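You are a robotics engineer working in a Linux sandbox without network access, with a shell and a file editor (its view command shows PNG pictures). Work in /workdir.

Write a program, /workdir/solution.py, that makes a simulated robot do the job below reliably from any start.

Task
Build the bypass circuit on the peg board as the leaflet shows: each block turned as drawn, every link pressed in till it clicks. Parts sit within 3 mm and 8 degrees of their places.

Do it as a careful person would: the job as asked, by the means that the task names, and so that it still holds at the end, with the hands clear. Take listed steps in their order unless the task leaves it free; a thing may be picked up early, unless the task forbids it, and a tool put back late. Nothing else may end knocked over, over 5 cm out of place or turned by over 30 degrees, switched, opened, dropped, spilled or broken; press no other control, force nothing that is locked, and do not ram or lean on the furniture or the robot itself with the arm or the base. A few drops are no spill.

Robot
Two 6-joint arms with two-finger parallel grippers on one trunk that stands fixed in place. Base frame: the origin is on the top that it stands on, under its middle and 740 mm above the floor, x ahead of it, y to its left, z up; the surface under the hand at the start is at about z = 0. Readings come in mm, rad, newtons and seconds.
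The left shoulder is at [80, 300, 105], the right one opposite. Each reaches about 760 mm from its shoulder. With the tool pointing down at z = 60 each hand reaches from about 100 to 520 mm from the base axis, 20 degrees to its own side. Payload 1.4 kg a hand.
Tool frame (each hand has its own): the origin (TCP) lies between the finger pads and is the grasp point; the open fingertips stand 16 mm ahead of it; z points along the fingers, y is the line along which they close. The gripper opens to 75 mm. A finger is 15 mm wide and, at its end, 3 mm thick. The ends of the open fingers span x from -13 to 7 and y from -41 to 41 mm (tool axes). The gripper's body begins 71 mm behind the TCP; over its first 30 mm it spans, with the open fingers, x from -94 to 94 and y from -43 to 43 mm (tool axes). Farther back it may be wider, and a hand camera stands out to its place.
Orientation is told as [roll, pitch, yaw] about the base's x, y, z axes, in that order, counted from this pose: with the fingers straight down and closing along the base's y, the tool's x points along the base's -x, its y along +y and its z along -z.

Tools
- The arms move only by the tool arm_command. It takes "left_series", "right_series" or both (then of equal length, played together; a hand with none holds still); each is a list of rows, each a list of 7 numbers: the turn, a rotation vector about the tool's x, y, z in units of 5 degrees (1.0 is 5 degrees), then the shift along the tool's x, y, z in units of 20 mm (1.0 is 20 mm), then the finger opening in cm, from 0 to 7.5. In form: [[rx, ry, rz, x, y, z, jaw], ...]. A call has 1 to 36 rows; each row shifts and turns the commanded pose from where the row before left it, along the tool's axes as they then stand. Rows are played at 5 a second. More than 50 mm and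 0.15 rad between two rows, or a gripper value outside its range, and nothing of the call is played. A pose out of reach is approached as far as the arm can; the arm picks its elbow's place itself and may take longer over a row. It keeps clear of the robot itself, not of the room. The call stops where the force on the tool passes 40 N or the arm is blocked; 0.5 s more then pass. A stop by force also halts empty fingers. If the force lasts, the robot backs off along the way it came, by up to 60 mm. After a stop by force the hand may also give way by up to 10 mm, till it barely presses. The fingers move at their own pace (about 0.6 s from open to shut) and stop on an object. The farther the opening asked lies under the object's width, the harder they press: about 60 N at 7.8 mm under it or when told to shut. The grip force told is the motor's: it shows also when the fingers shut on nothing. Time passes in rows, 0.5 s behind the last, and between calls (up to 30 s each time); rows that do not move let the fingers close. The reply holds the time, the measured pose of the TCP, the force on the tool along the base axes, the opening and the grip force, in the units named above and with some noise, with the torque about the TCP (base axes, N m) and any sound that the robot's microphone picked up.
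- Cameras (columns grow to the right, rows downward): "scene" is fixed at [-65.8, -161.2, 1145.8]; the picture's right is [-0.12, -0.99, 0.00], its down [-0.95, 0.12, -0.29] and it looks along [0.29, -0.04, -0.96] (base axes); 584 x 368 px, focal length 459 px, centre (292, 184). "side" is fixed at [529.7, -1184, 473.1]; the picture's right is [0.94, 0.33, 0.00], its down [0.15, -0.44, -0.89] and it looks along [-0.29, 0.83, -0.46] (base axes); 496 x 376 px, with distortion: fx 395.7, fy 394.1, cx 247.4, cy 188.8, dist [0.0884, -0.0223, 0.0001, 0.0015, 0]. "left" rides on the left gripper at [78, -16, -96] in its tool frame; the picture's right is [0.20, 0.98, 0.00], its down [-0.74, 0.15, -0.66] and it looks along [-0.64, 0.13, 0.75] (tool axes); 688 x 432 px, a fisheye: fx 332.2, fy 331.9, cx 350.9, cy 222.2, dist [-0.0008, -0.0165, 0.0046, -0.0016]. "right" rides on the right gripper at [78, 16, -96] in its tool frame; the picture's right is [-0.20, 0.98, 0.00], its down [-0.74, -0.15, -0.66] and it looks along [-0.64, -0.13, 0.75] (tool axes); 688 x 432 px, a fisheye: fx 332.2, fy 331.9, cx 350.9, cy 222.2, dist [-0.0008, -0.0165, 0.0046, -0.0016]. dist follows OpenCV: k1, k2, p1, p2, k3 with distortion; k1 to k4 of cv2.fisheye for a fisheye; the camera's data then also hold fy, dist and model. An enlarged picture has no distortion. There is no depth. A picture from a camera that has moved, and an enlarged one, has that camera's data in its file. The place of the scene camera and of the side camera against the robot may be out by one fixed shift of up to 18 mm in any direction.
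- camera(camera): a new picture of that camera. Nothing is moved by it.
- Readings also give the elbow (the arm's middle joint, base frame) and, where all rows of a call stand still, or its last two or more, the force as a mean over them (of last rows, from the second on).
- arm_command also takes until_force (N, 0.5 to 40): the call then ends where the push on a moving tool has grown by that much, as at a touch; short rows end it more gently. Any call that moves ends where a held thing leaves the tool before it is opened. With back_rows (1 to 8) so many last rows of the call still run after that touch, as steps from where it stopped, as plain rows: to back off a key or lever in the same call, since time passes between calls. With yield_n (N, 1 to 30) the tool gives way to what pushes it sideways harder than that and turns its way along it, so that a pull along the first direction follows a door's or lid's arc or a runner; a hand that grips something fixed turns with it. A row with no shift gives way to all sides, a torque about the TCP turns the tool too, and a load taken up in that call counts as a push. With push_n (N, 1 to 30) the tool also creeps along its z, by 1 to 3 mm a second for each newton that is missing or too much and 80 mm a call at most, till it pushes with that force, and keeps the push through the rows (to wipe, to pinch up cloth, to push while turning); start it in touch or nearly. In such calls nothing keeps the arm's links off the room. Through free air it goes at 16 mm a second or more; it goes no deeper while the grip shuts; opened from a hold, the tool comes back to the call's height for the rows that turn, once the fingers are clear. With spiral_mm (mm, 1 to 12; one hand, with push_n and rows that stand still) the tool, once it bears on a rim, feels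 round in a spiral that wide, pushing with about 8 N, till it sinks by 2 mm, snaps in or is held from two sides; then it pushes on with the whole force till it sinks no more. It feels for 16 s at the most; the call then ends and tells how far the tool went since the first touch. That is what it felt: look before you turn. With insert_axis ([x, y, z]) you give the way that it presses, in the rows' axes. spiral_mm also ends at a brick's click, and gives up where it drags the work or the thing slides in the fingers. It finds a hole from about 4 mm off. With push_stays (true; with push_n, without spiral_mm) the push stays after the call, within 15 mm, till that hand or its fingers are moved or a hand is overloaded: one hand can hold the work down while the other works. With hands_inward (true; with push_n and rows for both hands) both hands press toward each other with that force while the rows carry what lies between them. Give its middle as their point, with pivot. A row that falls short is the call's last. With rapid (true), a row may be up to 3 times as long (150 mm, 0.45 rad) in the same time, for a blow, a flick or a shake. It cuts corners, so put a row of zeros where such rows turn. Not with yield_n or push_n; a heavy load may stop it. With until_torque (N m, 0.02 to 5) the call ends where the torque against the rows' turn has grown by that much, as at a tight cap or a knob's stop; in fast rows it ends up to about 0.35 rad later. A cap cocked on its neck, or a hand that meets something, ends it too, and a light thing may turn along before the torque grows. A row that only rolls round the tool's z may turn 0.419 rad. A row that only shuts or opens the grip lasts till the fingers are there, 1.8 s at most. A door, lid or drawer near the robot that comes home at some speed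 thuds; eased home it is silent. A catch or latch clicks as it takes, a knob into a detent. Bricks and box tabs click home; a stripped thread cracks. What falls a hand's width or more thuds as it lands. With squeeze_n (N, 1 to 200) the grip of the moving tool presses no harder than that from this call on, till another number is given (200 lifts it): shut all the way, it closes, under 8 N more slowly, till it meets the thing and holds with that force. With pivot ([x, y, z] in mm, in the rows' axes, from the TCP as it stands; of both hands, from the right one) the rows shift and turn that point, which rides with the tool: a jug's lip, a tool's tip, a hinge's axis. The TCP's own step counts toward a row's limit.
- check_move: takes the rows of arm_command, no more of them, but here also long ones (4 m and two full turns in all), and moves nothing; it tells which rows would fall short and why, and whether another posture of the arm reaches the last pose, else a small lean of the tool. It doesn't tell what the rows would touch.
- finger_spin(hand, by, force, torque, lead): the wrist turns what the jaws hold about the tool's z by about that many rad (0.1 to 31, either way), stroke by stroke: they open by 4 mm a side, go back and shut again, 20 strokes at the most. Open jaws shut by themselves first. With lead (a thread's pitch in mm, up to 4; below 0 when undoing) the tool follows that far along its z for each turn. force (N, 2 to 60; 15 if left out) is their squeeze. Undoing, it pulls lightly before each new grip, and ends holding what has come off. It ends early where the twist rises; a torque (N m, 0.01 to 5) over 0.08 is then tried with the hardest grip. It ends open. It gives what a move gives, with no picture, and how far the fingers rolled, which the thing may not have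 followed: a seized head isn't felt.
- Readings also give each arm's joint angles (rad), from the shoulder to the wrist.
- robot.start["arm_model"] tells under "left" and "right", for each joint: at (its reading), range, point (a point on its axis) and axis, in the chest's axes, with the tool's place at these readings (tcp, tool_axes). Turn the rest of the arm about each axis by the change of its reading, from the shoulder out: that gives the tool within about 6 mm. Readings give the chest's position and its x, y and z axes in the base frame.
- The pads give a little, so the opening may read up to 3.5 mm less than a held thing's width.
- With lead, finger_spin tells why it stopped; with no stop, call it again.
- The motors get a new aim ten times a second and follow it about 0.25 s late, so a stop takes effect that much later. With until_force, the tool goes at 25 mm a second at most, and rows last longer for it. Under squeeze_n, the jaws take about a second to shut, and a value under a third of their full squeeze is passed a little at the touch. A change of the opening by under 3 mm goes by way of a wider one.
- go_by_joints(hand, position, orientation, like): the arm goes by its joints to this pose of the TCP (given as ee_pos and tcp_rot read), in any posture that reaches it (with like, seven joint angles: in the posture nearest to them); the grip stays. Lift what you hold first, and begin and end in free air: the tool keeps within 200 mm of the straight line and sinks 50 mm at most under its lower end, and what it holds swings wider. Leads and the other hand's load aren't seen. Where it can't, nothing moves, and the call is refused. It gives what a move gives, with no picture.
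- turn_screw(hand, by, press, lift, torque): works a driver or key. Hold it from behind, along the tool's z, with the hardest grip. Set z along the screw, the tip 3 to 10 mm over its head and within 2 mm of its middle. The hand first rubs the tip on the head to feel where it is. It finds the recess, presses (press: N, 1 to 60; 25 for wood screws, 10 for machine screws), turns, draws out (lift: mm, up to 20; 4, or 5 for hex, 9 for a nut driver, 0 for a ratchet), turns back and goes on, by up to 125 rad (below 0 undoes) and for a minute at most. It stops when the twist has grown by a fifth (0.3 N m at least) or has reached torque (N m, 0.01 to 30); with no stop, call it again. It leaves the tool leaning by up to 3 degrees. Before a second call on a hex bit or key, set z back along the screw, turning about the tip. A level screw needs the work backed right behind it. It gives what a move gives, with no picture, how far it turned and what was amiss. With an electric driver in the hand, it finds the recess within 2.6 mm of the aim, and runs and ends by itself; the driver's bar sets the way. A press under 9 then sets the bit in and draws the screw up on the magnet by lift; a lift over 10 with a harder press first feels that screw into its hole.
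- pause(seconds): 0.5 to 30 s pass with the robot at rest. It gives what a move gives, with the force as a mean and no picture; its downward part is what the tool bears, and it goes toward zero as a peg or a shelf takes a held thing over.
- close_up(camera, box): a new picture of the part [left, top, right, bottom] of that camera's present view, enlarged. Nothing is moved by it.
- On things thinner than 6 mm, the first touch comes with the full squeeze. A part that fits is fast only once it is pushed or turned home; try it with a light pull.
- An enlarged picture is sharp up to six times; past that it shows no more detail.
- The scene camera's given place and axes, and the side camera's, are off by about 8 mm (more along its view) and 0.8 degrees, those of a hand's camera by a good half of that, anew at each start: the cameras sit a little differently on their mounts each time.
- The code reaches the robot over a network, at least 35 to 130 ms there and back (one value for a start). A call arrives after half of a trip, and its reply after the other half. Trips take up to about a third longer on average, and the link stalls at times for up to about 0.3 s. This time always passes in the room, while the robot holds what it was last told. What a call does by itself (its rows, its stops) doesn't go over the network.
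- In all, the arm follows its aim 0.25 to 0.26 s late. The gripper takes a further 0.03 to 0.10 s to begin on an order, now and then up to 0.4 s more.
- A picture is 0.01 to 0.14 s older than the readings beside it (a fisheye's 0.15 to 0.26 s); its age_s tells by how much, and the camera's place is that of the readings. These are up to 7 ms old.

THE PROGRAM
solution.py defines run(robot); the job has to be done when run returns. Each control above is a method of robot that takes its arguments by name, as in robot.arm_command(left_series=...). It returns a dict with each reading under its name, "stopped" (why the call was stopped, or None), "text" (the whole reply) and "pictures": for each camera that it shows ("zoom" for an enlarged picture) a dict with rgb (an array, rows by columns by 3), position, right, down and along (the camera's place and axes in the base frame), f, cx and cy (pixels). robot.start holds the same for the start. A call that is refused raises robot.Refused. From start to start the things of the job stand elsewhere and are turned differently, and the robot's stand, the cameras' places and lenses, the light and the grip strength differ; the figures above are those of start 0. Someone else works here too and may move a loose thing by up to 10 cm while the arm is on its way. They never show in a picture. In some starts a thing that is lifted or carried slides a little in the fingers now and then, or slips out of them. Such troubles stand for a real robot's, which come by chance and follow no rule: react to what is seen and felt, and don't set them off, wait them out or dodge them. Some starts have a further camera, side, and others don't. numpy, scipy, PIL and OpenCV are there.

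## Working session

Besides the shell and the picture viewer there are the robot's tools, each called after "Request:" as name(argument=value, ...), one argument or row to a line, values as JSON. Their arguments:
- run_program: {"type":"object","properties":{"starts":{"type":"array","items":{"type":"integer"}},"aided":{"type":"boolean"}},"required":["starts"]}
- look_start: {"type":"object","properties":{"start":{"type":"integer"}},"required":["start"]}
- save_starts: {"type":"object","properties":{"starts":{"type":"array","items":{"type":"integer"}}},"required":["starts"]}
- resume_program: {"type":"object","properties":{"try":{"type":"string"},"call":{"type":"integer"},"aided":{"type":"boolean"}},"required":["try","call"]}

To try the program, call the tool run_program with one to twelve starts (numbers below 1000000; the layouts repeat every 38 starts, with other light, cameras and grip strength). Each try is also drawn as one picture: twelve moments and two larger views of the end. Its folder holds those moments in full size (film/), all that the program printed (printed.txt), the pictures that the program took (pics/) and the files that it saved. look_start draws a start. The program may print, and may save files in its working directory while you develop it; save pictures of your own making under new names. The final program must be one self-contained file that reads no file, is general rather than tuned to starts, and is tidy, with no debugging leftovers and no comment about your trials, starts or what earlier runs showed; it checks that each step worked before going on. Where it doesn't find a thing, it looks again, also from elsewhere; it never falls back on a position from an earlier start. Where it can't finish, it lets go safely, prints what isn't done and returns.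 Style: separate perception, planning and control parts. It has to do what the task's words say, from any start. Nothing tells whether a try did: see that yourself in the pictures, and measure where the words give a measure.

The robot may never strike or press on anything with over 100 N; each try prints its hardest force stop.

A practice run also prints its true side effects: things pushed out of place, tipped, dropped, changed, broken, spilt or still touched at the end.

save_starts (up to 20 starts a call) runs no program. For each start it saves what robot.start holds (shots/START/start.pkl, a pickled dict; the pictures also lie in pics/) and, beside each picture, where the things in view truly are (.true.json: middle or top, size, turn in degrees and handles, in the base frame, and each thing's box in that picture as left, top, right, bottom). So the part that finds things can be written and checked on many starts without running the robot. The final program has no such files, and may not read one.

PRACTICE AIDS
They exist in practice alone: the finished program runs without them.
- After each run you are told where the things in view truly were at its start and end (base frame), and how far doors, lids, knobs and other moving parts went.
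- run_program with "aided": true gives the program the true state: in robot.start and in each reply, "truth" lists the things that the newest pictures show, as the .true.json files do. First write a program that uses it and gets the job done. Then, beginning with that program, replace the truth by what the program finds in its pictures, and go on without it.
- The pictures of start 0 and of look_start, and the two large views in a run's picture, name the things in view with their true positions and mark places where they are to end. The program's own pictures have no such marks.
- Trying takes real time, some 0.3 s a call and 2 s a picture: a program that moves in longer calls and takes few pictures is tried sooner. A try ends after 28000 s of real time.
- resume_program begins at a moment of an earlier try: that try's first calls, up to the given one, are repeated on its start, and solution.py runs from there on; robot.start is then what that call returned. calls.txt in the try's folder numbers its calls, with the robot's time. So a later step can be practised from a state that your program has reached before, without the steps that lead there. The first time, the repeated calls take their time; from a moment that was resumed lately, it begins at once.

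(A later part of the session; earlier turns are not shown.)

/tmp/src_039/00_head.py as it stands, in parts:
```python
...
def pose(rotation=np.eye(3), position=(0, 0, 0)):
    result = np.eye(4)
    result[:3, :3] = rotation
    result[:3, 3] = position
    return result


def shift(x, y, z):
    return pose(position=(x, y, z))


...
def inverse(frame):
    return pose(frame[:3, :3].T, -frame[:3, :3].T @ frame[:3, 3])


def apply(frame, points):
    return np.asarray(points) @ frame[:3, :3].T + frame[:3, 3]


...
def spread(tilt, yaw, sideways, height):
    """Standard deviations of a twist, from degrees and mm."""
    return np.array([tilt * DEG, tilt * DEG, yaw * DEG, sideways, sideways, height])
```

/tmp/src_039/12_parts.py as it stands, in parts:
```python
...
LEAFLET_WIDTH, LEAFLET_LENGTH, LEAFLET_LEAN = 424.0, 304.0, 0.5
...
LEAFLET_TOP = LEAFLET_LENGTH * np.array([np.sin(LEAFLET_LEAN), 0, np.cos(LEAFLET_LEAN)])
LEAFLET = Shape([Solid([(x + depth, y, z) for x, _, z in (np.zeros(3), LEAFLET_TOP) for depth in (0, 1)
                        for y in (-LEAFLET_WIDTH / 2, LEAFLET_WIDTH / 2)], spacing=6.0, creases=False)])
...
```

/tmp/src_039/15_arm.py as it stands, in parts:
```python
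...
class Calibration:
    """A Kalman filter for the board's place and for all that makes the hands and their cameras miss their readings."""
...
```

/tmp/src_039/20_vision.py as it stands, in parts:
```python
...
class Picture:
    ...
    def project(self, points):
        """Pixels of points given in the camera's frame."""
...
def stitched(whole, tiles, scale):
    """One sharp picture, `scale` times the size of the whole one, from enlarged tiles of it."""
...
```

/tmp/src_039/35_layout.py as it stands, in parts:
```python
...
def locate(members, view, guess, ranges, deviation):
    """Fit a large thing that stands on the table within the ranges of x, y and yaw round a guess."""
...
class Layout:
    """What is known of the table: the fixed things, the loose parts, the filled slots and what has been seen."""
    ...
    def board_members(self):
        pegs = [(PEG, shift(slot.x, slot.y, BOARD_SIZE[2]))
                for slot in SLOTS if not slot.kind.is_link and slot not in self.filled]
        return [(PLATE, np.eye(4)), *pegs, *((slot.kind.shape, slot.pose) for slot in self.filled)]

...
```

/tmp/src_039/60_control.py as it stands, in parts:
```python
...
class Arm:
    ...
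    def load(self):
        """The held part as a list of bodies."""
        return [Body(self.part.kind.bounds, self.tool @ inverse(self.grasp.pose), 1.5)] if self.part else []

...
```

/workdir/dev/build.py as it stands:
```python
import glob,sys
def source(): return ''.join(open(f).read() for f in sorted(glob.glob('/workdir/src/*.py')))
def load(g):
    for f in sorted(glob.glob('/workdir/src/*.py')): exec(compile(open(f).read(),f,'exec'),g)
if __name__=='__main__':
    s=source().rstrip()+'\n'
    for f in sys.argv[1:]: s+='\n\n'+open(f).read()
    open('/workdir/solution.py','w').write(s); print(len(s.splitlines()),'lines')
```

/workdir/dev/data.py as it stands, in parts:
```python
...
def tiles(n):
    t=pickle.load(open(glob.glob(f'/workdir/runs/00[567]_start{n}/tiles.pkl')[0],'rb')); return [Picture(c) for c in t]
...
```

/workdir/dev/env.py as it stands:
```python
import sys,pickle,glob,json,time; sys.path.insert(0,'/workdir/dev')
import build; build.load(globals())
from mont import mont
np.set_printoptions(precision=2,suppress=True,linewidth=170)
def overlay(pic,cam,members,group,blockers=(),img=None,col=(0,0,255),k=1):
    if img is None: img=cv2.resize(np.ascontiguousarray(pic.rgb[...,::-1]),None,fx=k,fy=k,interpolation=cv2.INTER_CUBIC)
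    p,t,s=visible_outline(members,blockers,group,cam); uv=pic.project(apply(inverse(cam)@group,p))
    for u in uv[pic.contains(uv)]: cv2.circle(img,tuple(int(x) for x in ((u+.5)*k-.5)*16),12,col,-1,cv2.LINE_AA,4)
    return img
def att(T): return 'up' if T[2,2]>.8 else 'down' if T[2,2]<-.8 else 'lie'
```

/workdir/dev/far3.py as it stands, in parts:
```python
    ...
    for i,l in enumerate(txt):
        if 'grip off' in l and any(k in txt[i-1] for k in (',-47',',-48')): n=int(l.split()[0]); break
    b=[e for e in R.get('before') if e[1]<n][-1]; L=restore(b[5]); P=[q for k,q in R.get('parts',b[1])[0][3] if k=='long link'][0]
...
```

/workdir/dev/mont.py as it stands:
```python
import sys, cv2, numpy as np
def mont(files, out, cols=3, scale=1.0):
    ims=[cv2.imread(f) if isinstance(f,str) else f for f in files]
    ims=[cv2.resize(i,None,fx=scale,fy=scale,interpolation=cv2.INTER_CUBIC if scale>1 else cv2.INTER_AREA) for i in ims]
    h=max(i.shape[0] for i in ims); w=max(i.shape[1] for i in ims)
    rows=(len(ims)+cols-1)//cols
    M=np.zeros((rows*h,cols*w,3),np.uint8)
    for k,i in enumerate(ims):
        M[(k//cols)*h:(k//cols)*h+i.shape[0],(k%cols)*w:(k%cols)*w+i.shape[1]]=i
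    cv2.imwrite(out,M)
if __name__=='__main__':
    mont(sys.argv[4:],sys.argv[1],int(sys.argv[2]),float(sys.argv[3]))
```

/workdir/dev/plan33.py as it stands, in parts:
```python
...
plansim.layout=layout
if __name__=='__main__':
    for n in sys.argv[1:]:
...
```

```bash
cd /workdir/dev; export OMP_NUM_THREADS=1; sed -i "s/for name in .*/for name in [f'039_start{s}' for s in (33,71,109,147)]+[f'040_start{s}' for s in (33,71,109,185)]:/; s/for k in (',-47',',-48'))/for k in (',-47',',-48',',-49')) and 'lon(7' in txt[i-1]/" far3.py; python3 far3.py; for s in 33 71 109 185; do grep -E "load p.*new" -A1 ../runs/040_start$s/out.txt | grep -B1 SETDOWN | grep -v "^--" | tail -8| cut -c1-90; grep -h -B4 "long link slipped" ../runs/040_start$s/out.txt | cut -c1-170; done
```

```text
039_start33 open 25.1 -> 14.4 y axis [ 0.01 -0.82  0.57] z [-0.62 -0.45 -0.64] pos [ 6.11  9.53 22.29] F [-4.5, 1.3, -0.6]
039_start71 open 24.7 -> 14.6 y axis [ 0.01 -0.82  0.57] z [-0.62 -0.45 -0.64] pos [ 6.65  8.28 21.24] F [-4.7, 1.4, 1.3]
039_start109 open 25.2 -> 14.7 y axis [ 0.01 -0.82  0.57] z [-0.68 -0.42 -0.6 ] pos [ 6.5   7.88 22.64] F [-4.9, 0.3, 2.0]
039_start147 open 25.0 -> 14.0 y axis [ 0.01 -0.82  0.57] z [-0.62 -0.45 -0.64] pos [ 7.31  9.67 22.52] F [-4.7, 1.5, 0.3]
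040_start33 open 25.1 -> 13.7 y axis [ 0.01 -0.82  0.57] z [-0.62 -0.45 -0.64] pos [ 6.35  9.77 24.54] F [-3.7, 1.9, 0.0]
040_start71 open 23.8 -> 0.0 y axis [ 0.01 -0.88  0.47] z [-0.73 -0.33 -0.6 ] pos [15.67  6.2  22.33] F [-3.2, 0.8, 0.4]
040_start109 open 24.8 -> 14.7 y axis [ 0.01 -0.82  0.57] z [-0.62 -0.45 -0.64] pos [ 6.79  7.   22.34] F [-3.6, 1.2, 0.9]
040_start185 open 25.6 -> 14.5 y axis [ 0.01 -0.82  0.57] z [-0.62 -0.45 -0.64] pos [ 7.99  9.61 22.73] F [-3.9, 0.0, 0.9]
 803 1280   load p802 14.1 new NONE
 804 1286  SETDOWN [ 350.7 -364.3    0. ] up
 851 1371   load p850 56.6 new [ 0.  0.  0. -0.  0.  0.]
 852 1377  SETDOWN [340.5 -38.9   0. ] up
 915 1481   load p914 10.6 new [-0.9 12.7  0.3 -1.8  1.  -0.8]
 916 1486  SETDOWN [ 378.7 -393.     0. ] up
 966 1572   load p965 56.6 new [ 0.  0.  0. -0.  0.  0.]
 968 1582  SETDOWN [298.  -52.6   0. ] up
 898 1454  plan 2s 1 ('R', 'lon(733,-484,12 up 105 s161)', 'axis', 1, 'g15.5 c26.4 care2')
 902 1464   parts p902 0s lon(732,-483,11 up 105 s159)
 902 1464  plan 2s 1 ('R', 'lon(732,-483,11 up 105 s159)', 'axis', 1, 'g17.5 c27.4 care2')
 907 1473   grip off [ 0.1  0.1 -0.2 -1.3  0.7 -0.4]
 909 1476  RECOVER the long link slipped in the right hand [(73.0, array([-109.4,  489.6,  152.4])), (10.6, array([ 694.6, -462.5,   31.6]))]
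 433  739   load p432 39.4 new [-0.6 -0.1  0.   0.1 -0.  -0.8]
 435  746  SETDOWN [ 255.6 -124.9    0. ] up
 734 1197   load p733 10.9 new [-0.3 -0.3  0.2 -1.7 -0.   3.7]
 736 1206  SETDOWN [341.9 -41.6   0. ] up
 792 1310   load p791 11.0 new [ 0.1  1.8 -0.  -2.9 -0.  -0.6]
 793 1316  SETDOWN [ 350.  -367.1    0. ] up
 845 1394   load p844 10.8 new [ 0.4 -1.  -0.2  1.9 -0.2  4.1]
 846 1400  SETDOWN [ 350.1 -367.1    0. ] up
 749 1354   load p748 44.8 new [ 0.  0.  0. -0.  0.  0.]
 751 1363  SETDOWN [295.3 -50.5   0. ] up
 848 1522   load p847 11.2 new [-0.7  2.5  0.6 -1.4 -0.1 -0.8]
 849 1528  SETDOWN [ 351.6 -361.6    0. ] up
 903 1607   load p902 10.8 new [ 0.3 -0.1 -0.4 -0.9  0.2 -0.8]
 904 1613  SETDOWN [ 351.6 -361.5    0. ] up
 963 1693   load p962 14.7 new [ 1.2 -0.7 -0.7 -0.6  0.3  2.2]
 964 1698  SETDOWN [ 394. -404.    0.] up
 749 1255   load p748 10.9 new [ 0.1 -0.1 -0.2 -2.3 -0.   4.5]
 751 1264  SETDOWN [338.3 -37.4   0. ] up
 809 1368   load p808 10.9 new [-0.6 -0.4  0.2 -2.6  0.   0.4]
 810 1374  SETDOWN [ 350.9 -362.6    0. ] up
 863 1455   load p862 11.1 new [-0.1 -0.3  0.1 -2.7  0.3  3.2]
 864 1461  SETDOWN [ 350.9 -362.6    0. ] up
 916 1534   load p915 14.5 new [ 0.4 -0.8 -0.4 -1.5 -0.1  2.5]
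 917 1540  SETDOWN [ 393.2 -405.3    0. ] up
```

View /tmp/o.png

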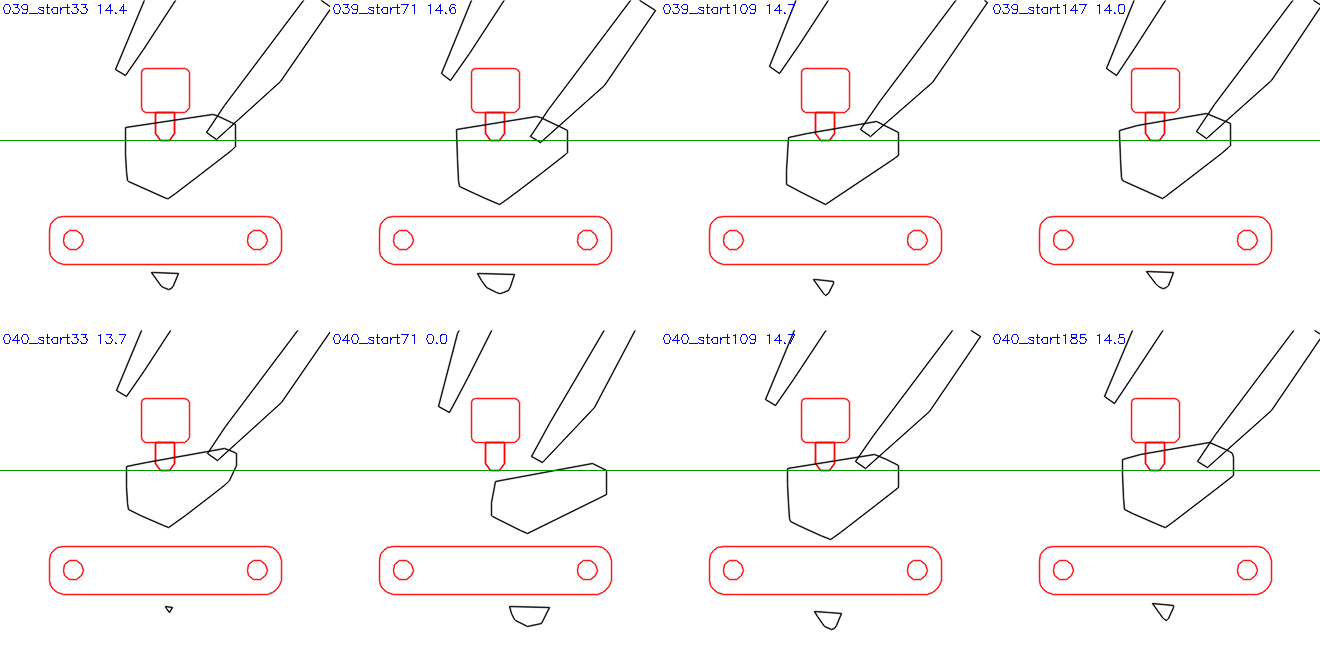

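```bash
cd /workdir/dev; export OMP_NUM_THREADS=1; cat ends2.py; ls ../runs/031_start20/pics | head -30; sed -n '/^def stitched/,/^def /p' ../src/20_vision.py; sed -n '/def see_fixed_things/,/def see_rack/p' ../src/35_layout.py
```

```text
import sys,glob,json,re
import numpy as np, cv2
run=sys.argv[1]; tiles=[]
for d in sorted(glob.glob(f'/workdir/runs/{run}_start*'),key=lambda s:int(s.split('start')[1])):
    im=cv2.imread(sorted(glob.glob(d+'/film/*'))[-1]); hsv=cv2.cvtColor(im,cv2.COLOR_BGR2HSV)
    m=((hsv[...,1]>120)&(hsv[...,2]>60)&((hsv[...,0]<22)|(hsv[...,0]>170))).astype(np.uint8); m[:150]=0
    n,l,st,c=cv2.connectedComponentsWithStats(cv2.dilate(m,np.ones((15,15))))
    k=1+np.argmax(st[1:,4]); x,y,w,h=st[k,:4]; s=58; cx,cy=x+w//2-8,y+h//2
    t=cv2.resize(im[cy-s:cy+s,cx-s:cx+s],(300,300),interpolation=cv2.INTER_CUBIC)
    cv2.putText(t,d.split('start')[1],(5,25),0,0.9,(0,255,255),2); tiles.append(t)
n=5 if len(tiles)%5==0 else 4
while len(tiles)%n: tiles.append(np.zeros_like(tiles[0]))
cv2.imwrite('/tmp/ends.png',np.vstack([np.hstack(tiles[i:i+n]) for i in range(0,len(tiles),n)]))
000_left.json
000_left.png
000_right.json
000_right.png
000_scene.json
000_scene.png
000_side.json
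000_side.png
002_left.json
002_left.png
008_right.json
008_right.png
012_scene.json
012_scene.png
013_zoom.json
013_zoom.png
014_zoom.json
014_zoom.png
015_zoom.json
015_zoom.png
016_zoom.json
016_zoom.png
017_zoom.json
017_zoom.png
018_zoom.json
018_zoom.png
019_zoom.json
019_zoom.png
020_zoom.json
020_zoom.png
def stitched(whole, tiles, scale):
    """One sharp picture, `scale` times the size of the whole one, from enlarged tiles of it."""
    rgb = cv2.resize(whole["rgb"], None, fx=scale, fy=scale, interpolation=cv2.INTER_CUBIC)
    lens = {key: whole[key] * scale for key in ("f", "cx", "cy")}
    for tile in tiles:
        zoom = lens["f"] / tile["f"]
        warp = np.array([[zoom, 0, lens["cx"] - 0.5 - zoom * (tile["cx"] - 0.5)],
                         [0, zoom, lens["cy"] - 0.5 - zoom * (tile["cy"] - 0.5)]])
        ones = np.ones(tile["rgb"].shape[:2], np.uint8)
        covered = cv2.warpAffine(ones, warp, rgb.shape[1::-1], flags=cv2.INTER_NEAREST)
        rgb[covered > 0] = cv2.warpAffine(tile["rgb"], warp, rgb.shape[1::-1], flags=cv2.INTER_CUBIC,
                                          borderMode=cv2.BORDER_REPLICATE)[covered > 0]
    return Picture({**whole, **lens, "fy": lens["f"], "rgb": rgb})


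@dataclass
class Fit:
    pose: np.ndarray          # of the fitted group, in the frame of the view
    information: np.ndarray   # 6 x 6, on a twist in the group's own frame
    support: float            # share of the visible outline that lies on an edge
    firmness: float           # the same share for the edges of the worst supported direction
    count: int                # number of visible outline points
    score: float              # outline points on an edge less those off one, less the strain on the prior

    @property
    def covariance(self):
        return np.linalg.inv(self.information + np.diag(spread(30, 30, 100, 100) ** -2))


def visible_outline(members, blockers, group, camera):
    def see_fixed_things(self, view, robot):
        """Find the rack, the leaflet and the clutter in the scene camera's view."""
        behind = self.board @ shift(190, 0, 0)
        rack = locate([(RACK, np.eye(4))], view, self.board, (130, 600, 9), spread(0.1, 2, 10, 0.1))
        leaflet = locate([(LEAFLET, np.eye(4))], view, behind, (90, 400, 12), spread(0.7, 2, 10, 2))
        self.rack = levelled(rack.pose) if rack.support > 0.5 else None
        self.leaflet = levelled(leaflet.pose) if leaflet.support > 0.5 else None
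        self.clutter = []
        self.clutter = find_clutter(view, self.board, robot + self.furniture())

    def fit_board(self, view, robot, doubt):
        """The board in a hand's view, given the deviations of a twist of the camera."""
        camera, members, guess = view[1], self.board_members(), self.board
        screens = robot + [part.body for part in self.loose if part.doubt < 10]
        swing = 2.2 * math.hypot(doubt[:2].max(), doubt[3:5].max() / pose_gap(camera, guess)[0])
        if swing > 1.5 * DEG:
            tilts, rolls, depths = (swing, 1.5 * DEG), (2.2 * doubt[2], 2.5 * DEG), (min(2.2 * doubt[5], 32), 8)
            twists = twist_grid(tilts, tilts, rolls, 0, 0, depths)
            seen = inverse(camera) @ guess
            rough = find_pose([(shape, seen @ frame) for shape, frame in members], view, camera,
                              2 * doubt + spread(0.5, 0.5, 2, 2), twists, 8, screens, 5, (8, 5, 3, 1.5, 1))
            guess = rough.pose @ seen
        return fit_pose(members, view, guess, spread(0.7, 0.7, 2, 2), screens, (3, 2, 1, 0.8))

    def sits(self, view, robot, board, slot):
        """Whether the slot's part shows in its place, turned as drawn; None if this view can't tell."""
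        others = [Body(other.kind.shape.covers[0], board @ other.pose) for other in self.filled if other is not slot]
        place = board @ slot.pose
        turns = attitudes(slot.kind, tipped=False)
        fit = max((fit_pose([(slot.kind.shape, np.eye(4))], view, place @ pose(rotation), spread(2, 3, 1.5, 1.5),
                            robot + others) for rotation in turns), key=lambda fit: fit.score)
        if share_in_view(slot.kind, fit, view) < 0.45:
            return None
        distance, angle = pose_gap(place, fit.pose)
        return bool(fit.support > 0.55 and distance < 2.5 and angle < 6 * DEG)

    def see_rack(self, view, robot):
```

```bash
cd /workdir/dev; export OMP_NUM_THREADS=1; cat > leaflets.py <<'E'
from env import *
from multiprocessing import Pool
def ld(f):
    d=json.load(open(f[:-4]+'.json')); d={k:(np.array(v) if isinstance(v,list) else v) for k,v in d.items()}; d['rgb']=cv2.imread(f)[...,::-1].copy(); return d
def one(n):
    d=f'/workdir/runs/0{31 if n<30 else 32}_start{n}/pics'; fs=sorted(glob.glob(d+'/0[0-4]*.png'))
    i=[k for k,f in enumerate(fs) if f.endswith('scene.png')][1]; whole=ld(fs[i]); tiles=[]
    for f in fs[i+1:]:
        if not f.endswith('zoom.png'): break
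        tiles.append(ld(f))
    sc=stitched(whole,tiles,int(round(len(tiles)**.5))); L=Layout(Calibration()); view=(sc,sc.told)
    for ranges in ((120,440,6),(180,520,60)):
        fit=locate(L.board_members(),view,shift(320,0,0),ranges,spread(.8,2,10,10))
        if fit.support>.5: break
    lf=locate([(LEAFLET,np.eye(4))],view,fit.pose@shift(190,0,0),(90,400,12),spread(.7,2,10,2))
    u,v=np.meshgrid(np.linspace(.5,-.5,424),np.linspace(1,0,304))
    pts=v[...,None]*LEAFLET_TOP+u[...,None]*[0,LEAFLET_WIDTH,0]
    px=sc.project(apply(inverse(sc.told)@lf.pose,pts.reshape(-1,3))).reshape(304,424,2).astype(np.float32)
    im=cv2.remap(sc.rgb[...,::-1].copy(),px[...,0],px[...,1],cv2.INTER_CUBIC); cv2.putText(im,f'{n} {lf.support:.2f}',(300,18),0,.6,(255,0,255),2); return im
if __name__=='__main__':
    with Pool(4) as p: ims=p.map(one,range(20,38))
    ims+=[np.zeros_like(ims[0])]*2
    cv2.imwrite('/tmp/o.png',np.vstack([np.hstack(ims[i:i+4]) for i in range(0,20,4)]))
E
python3 leaflets.py; python3 ends2.py 040; cp /tmp/ends.png /tmp/e40.png; python3 ends2.py 032; python3 -c "
import cv2,numpy as np
cv2.imwrite('/tmp/ends.png',np.vstack([cv2.imread('/tmp/ends.png'),cv2.imread('/tmp/e40.png')]))"
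```

```text
(no output)
```

View /tmp/o.png

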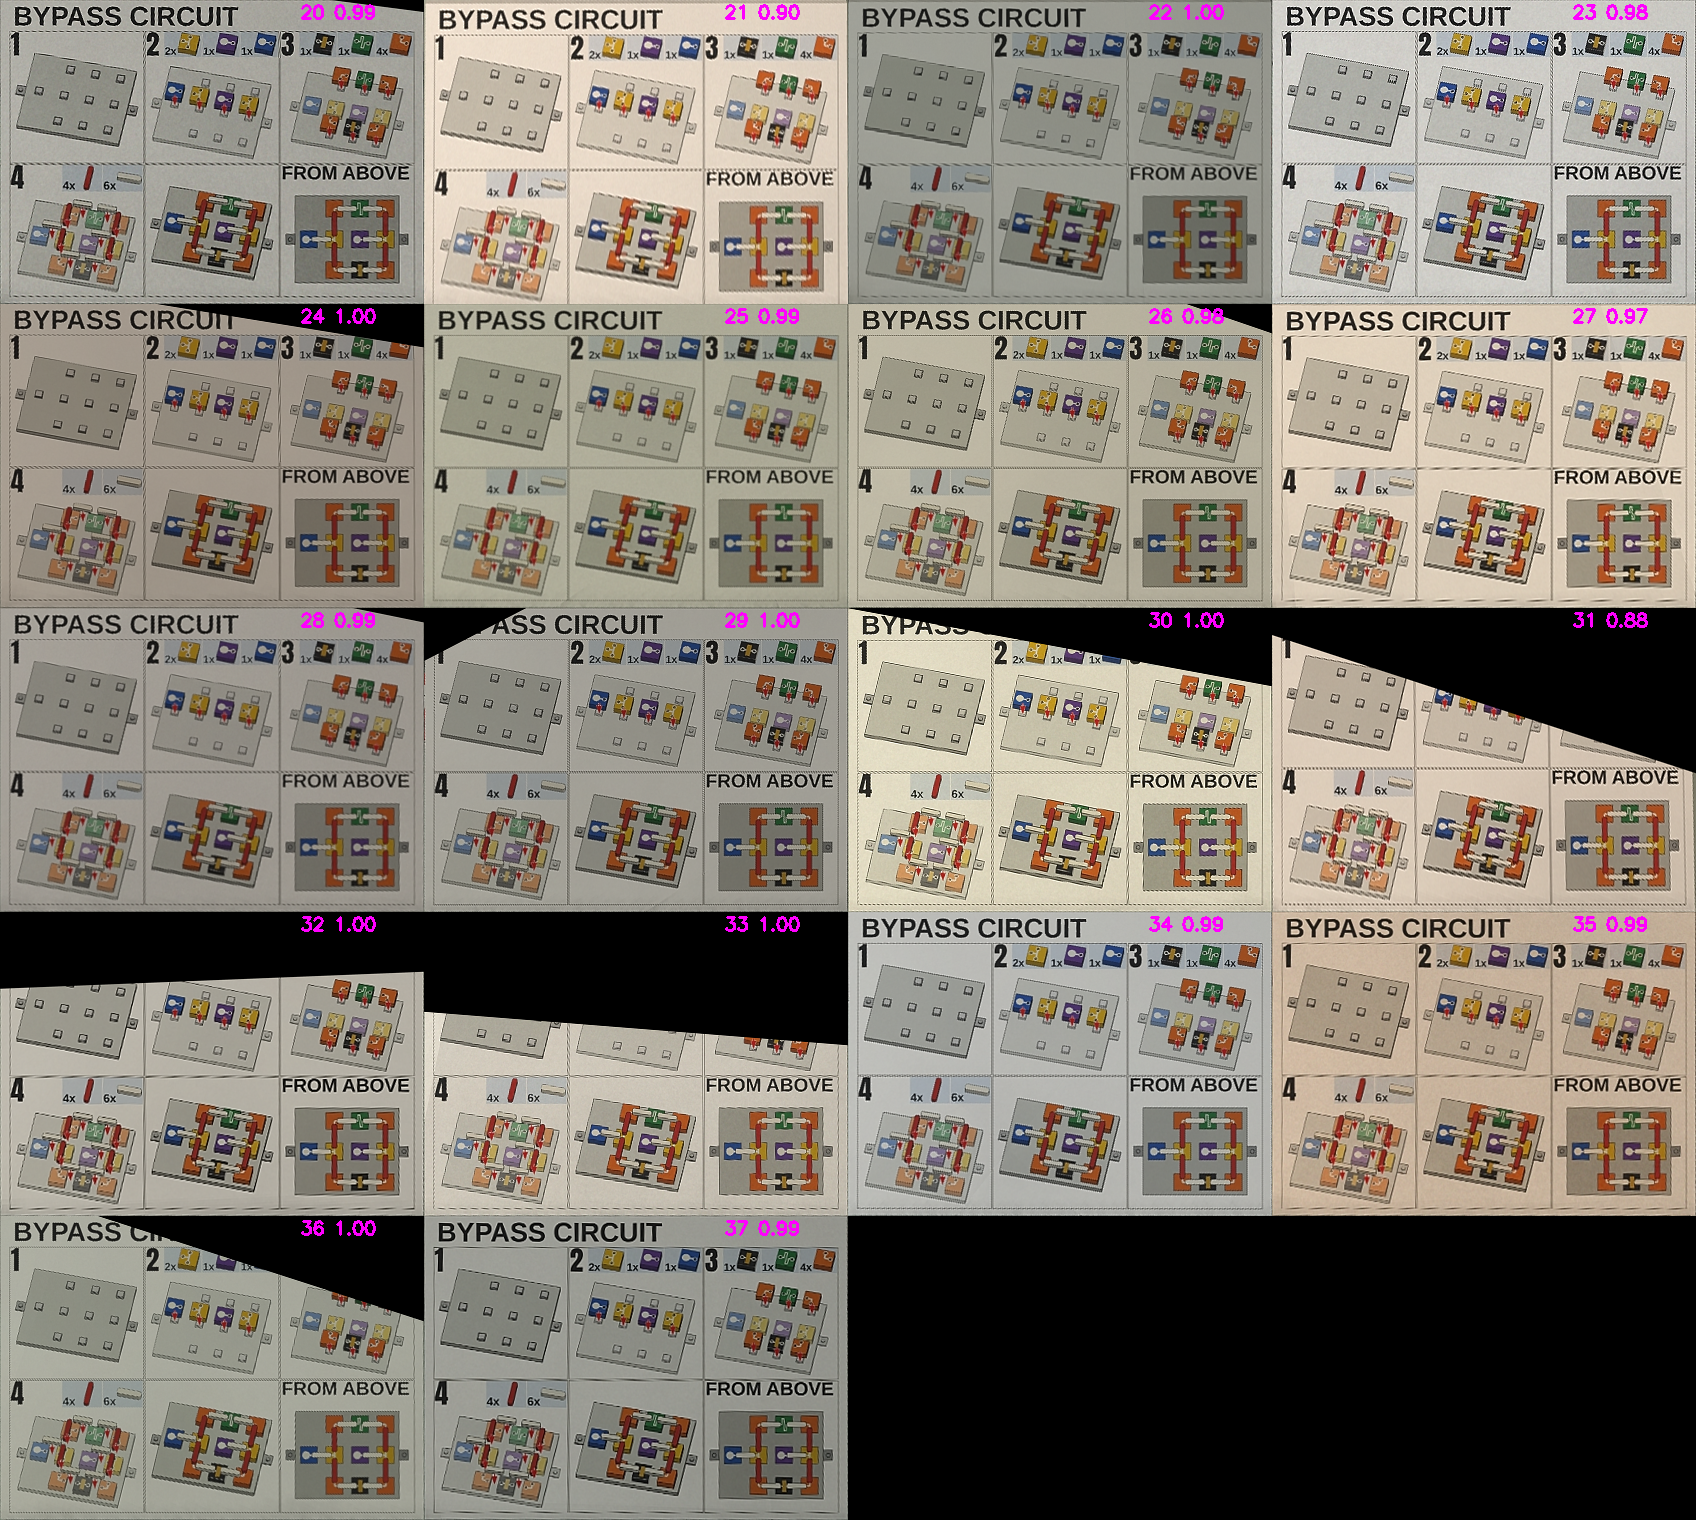

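View /tmp/ends.png

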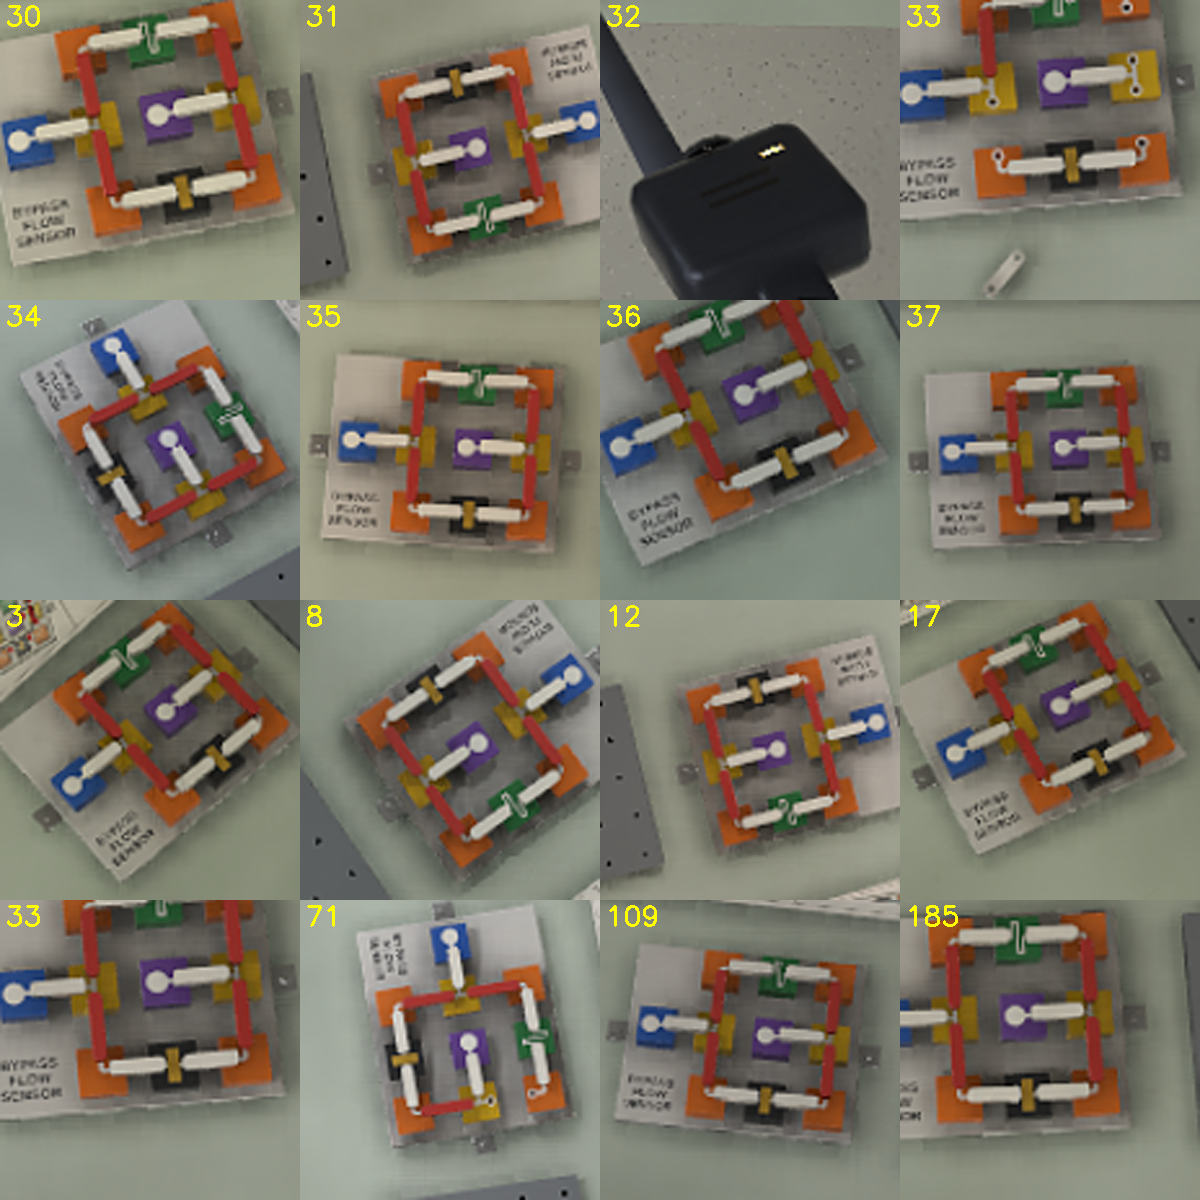

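```bash
cd /workdir; cd dev; python3 build.py; cp ../solution.py /tmp/solution_v2.py; python3 build.py trace.py
```

```text
2654 lines
2740 lines
```

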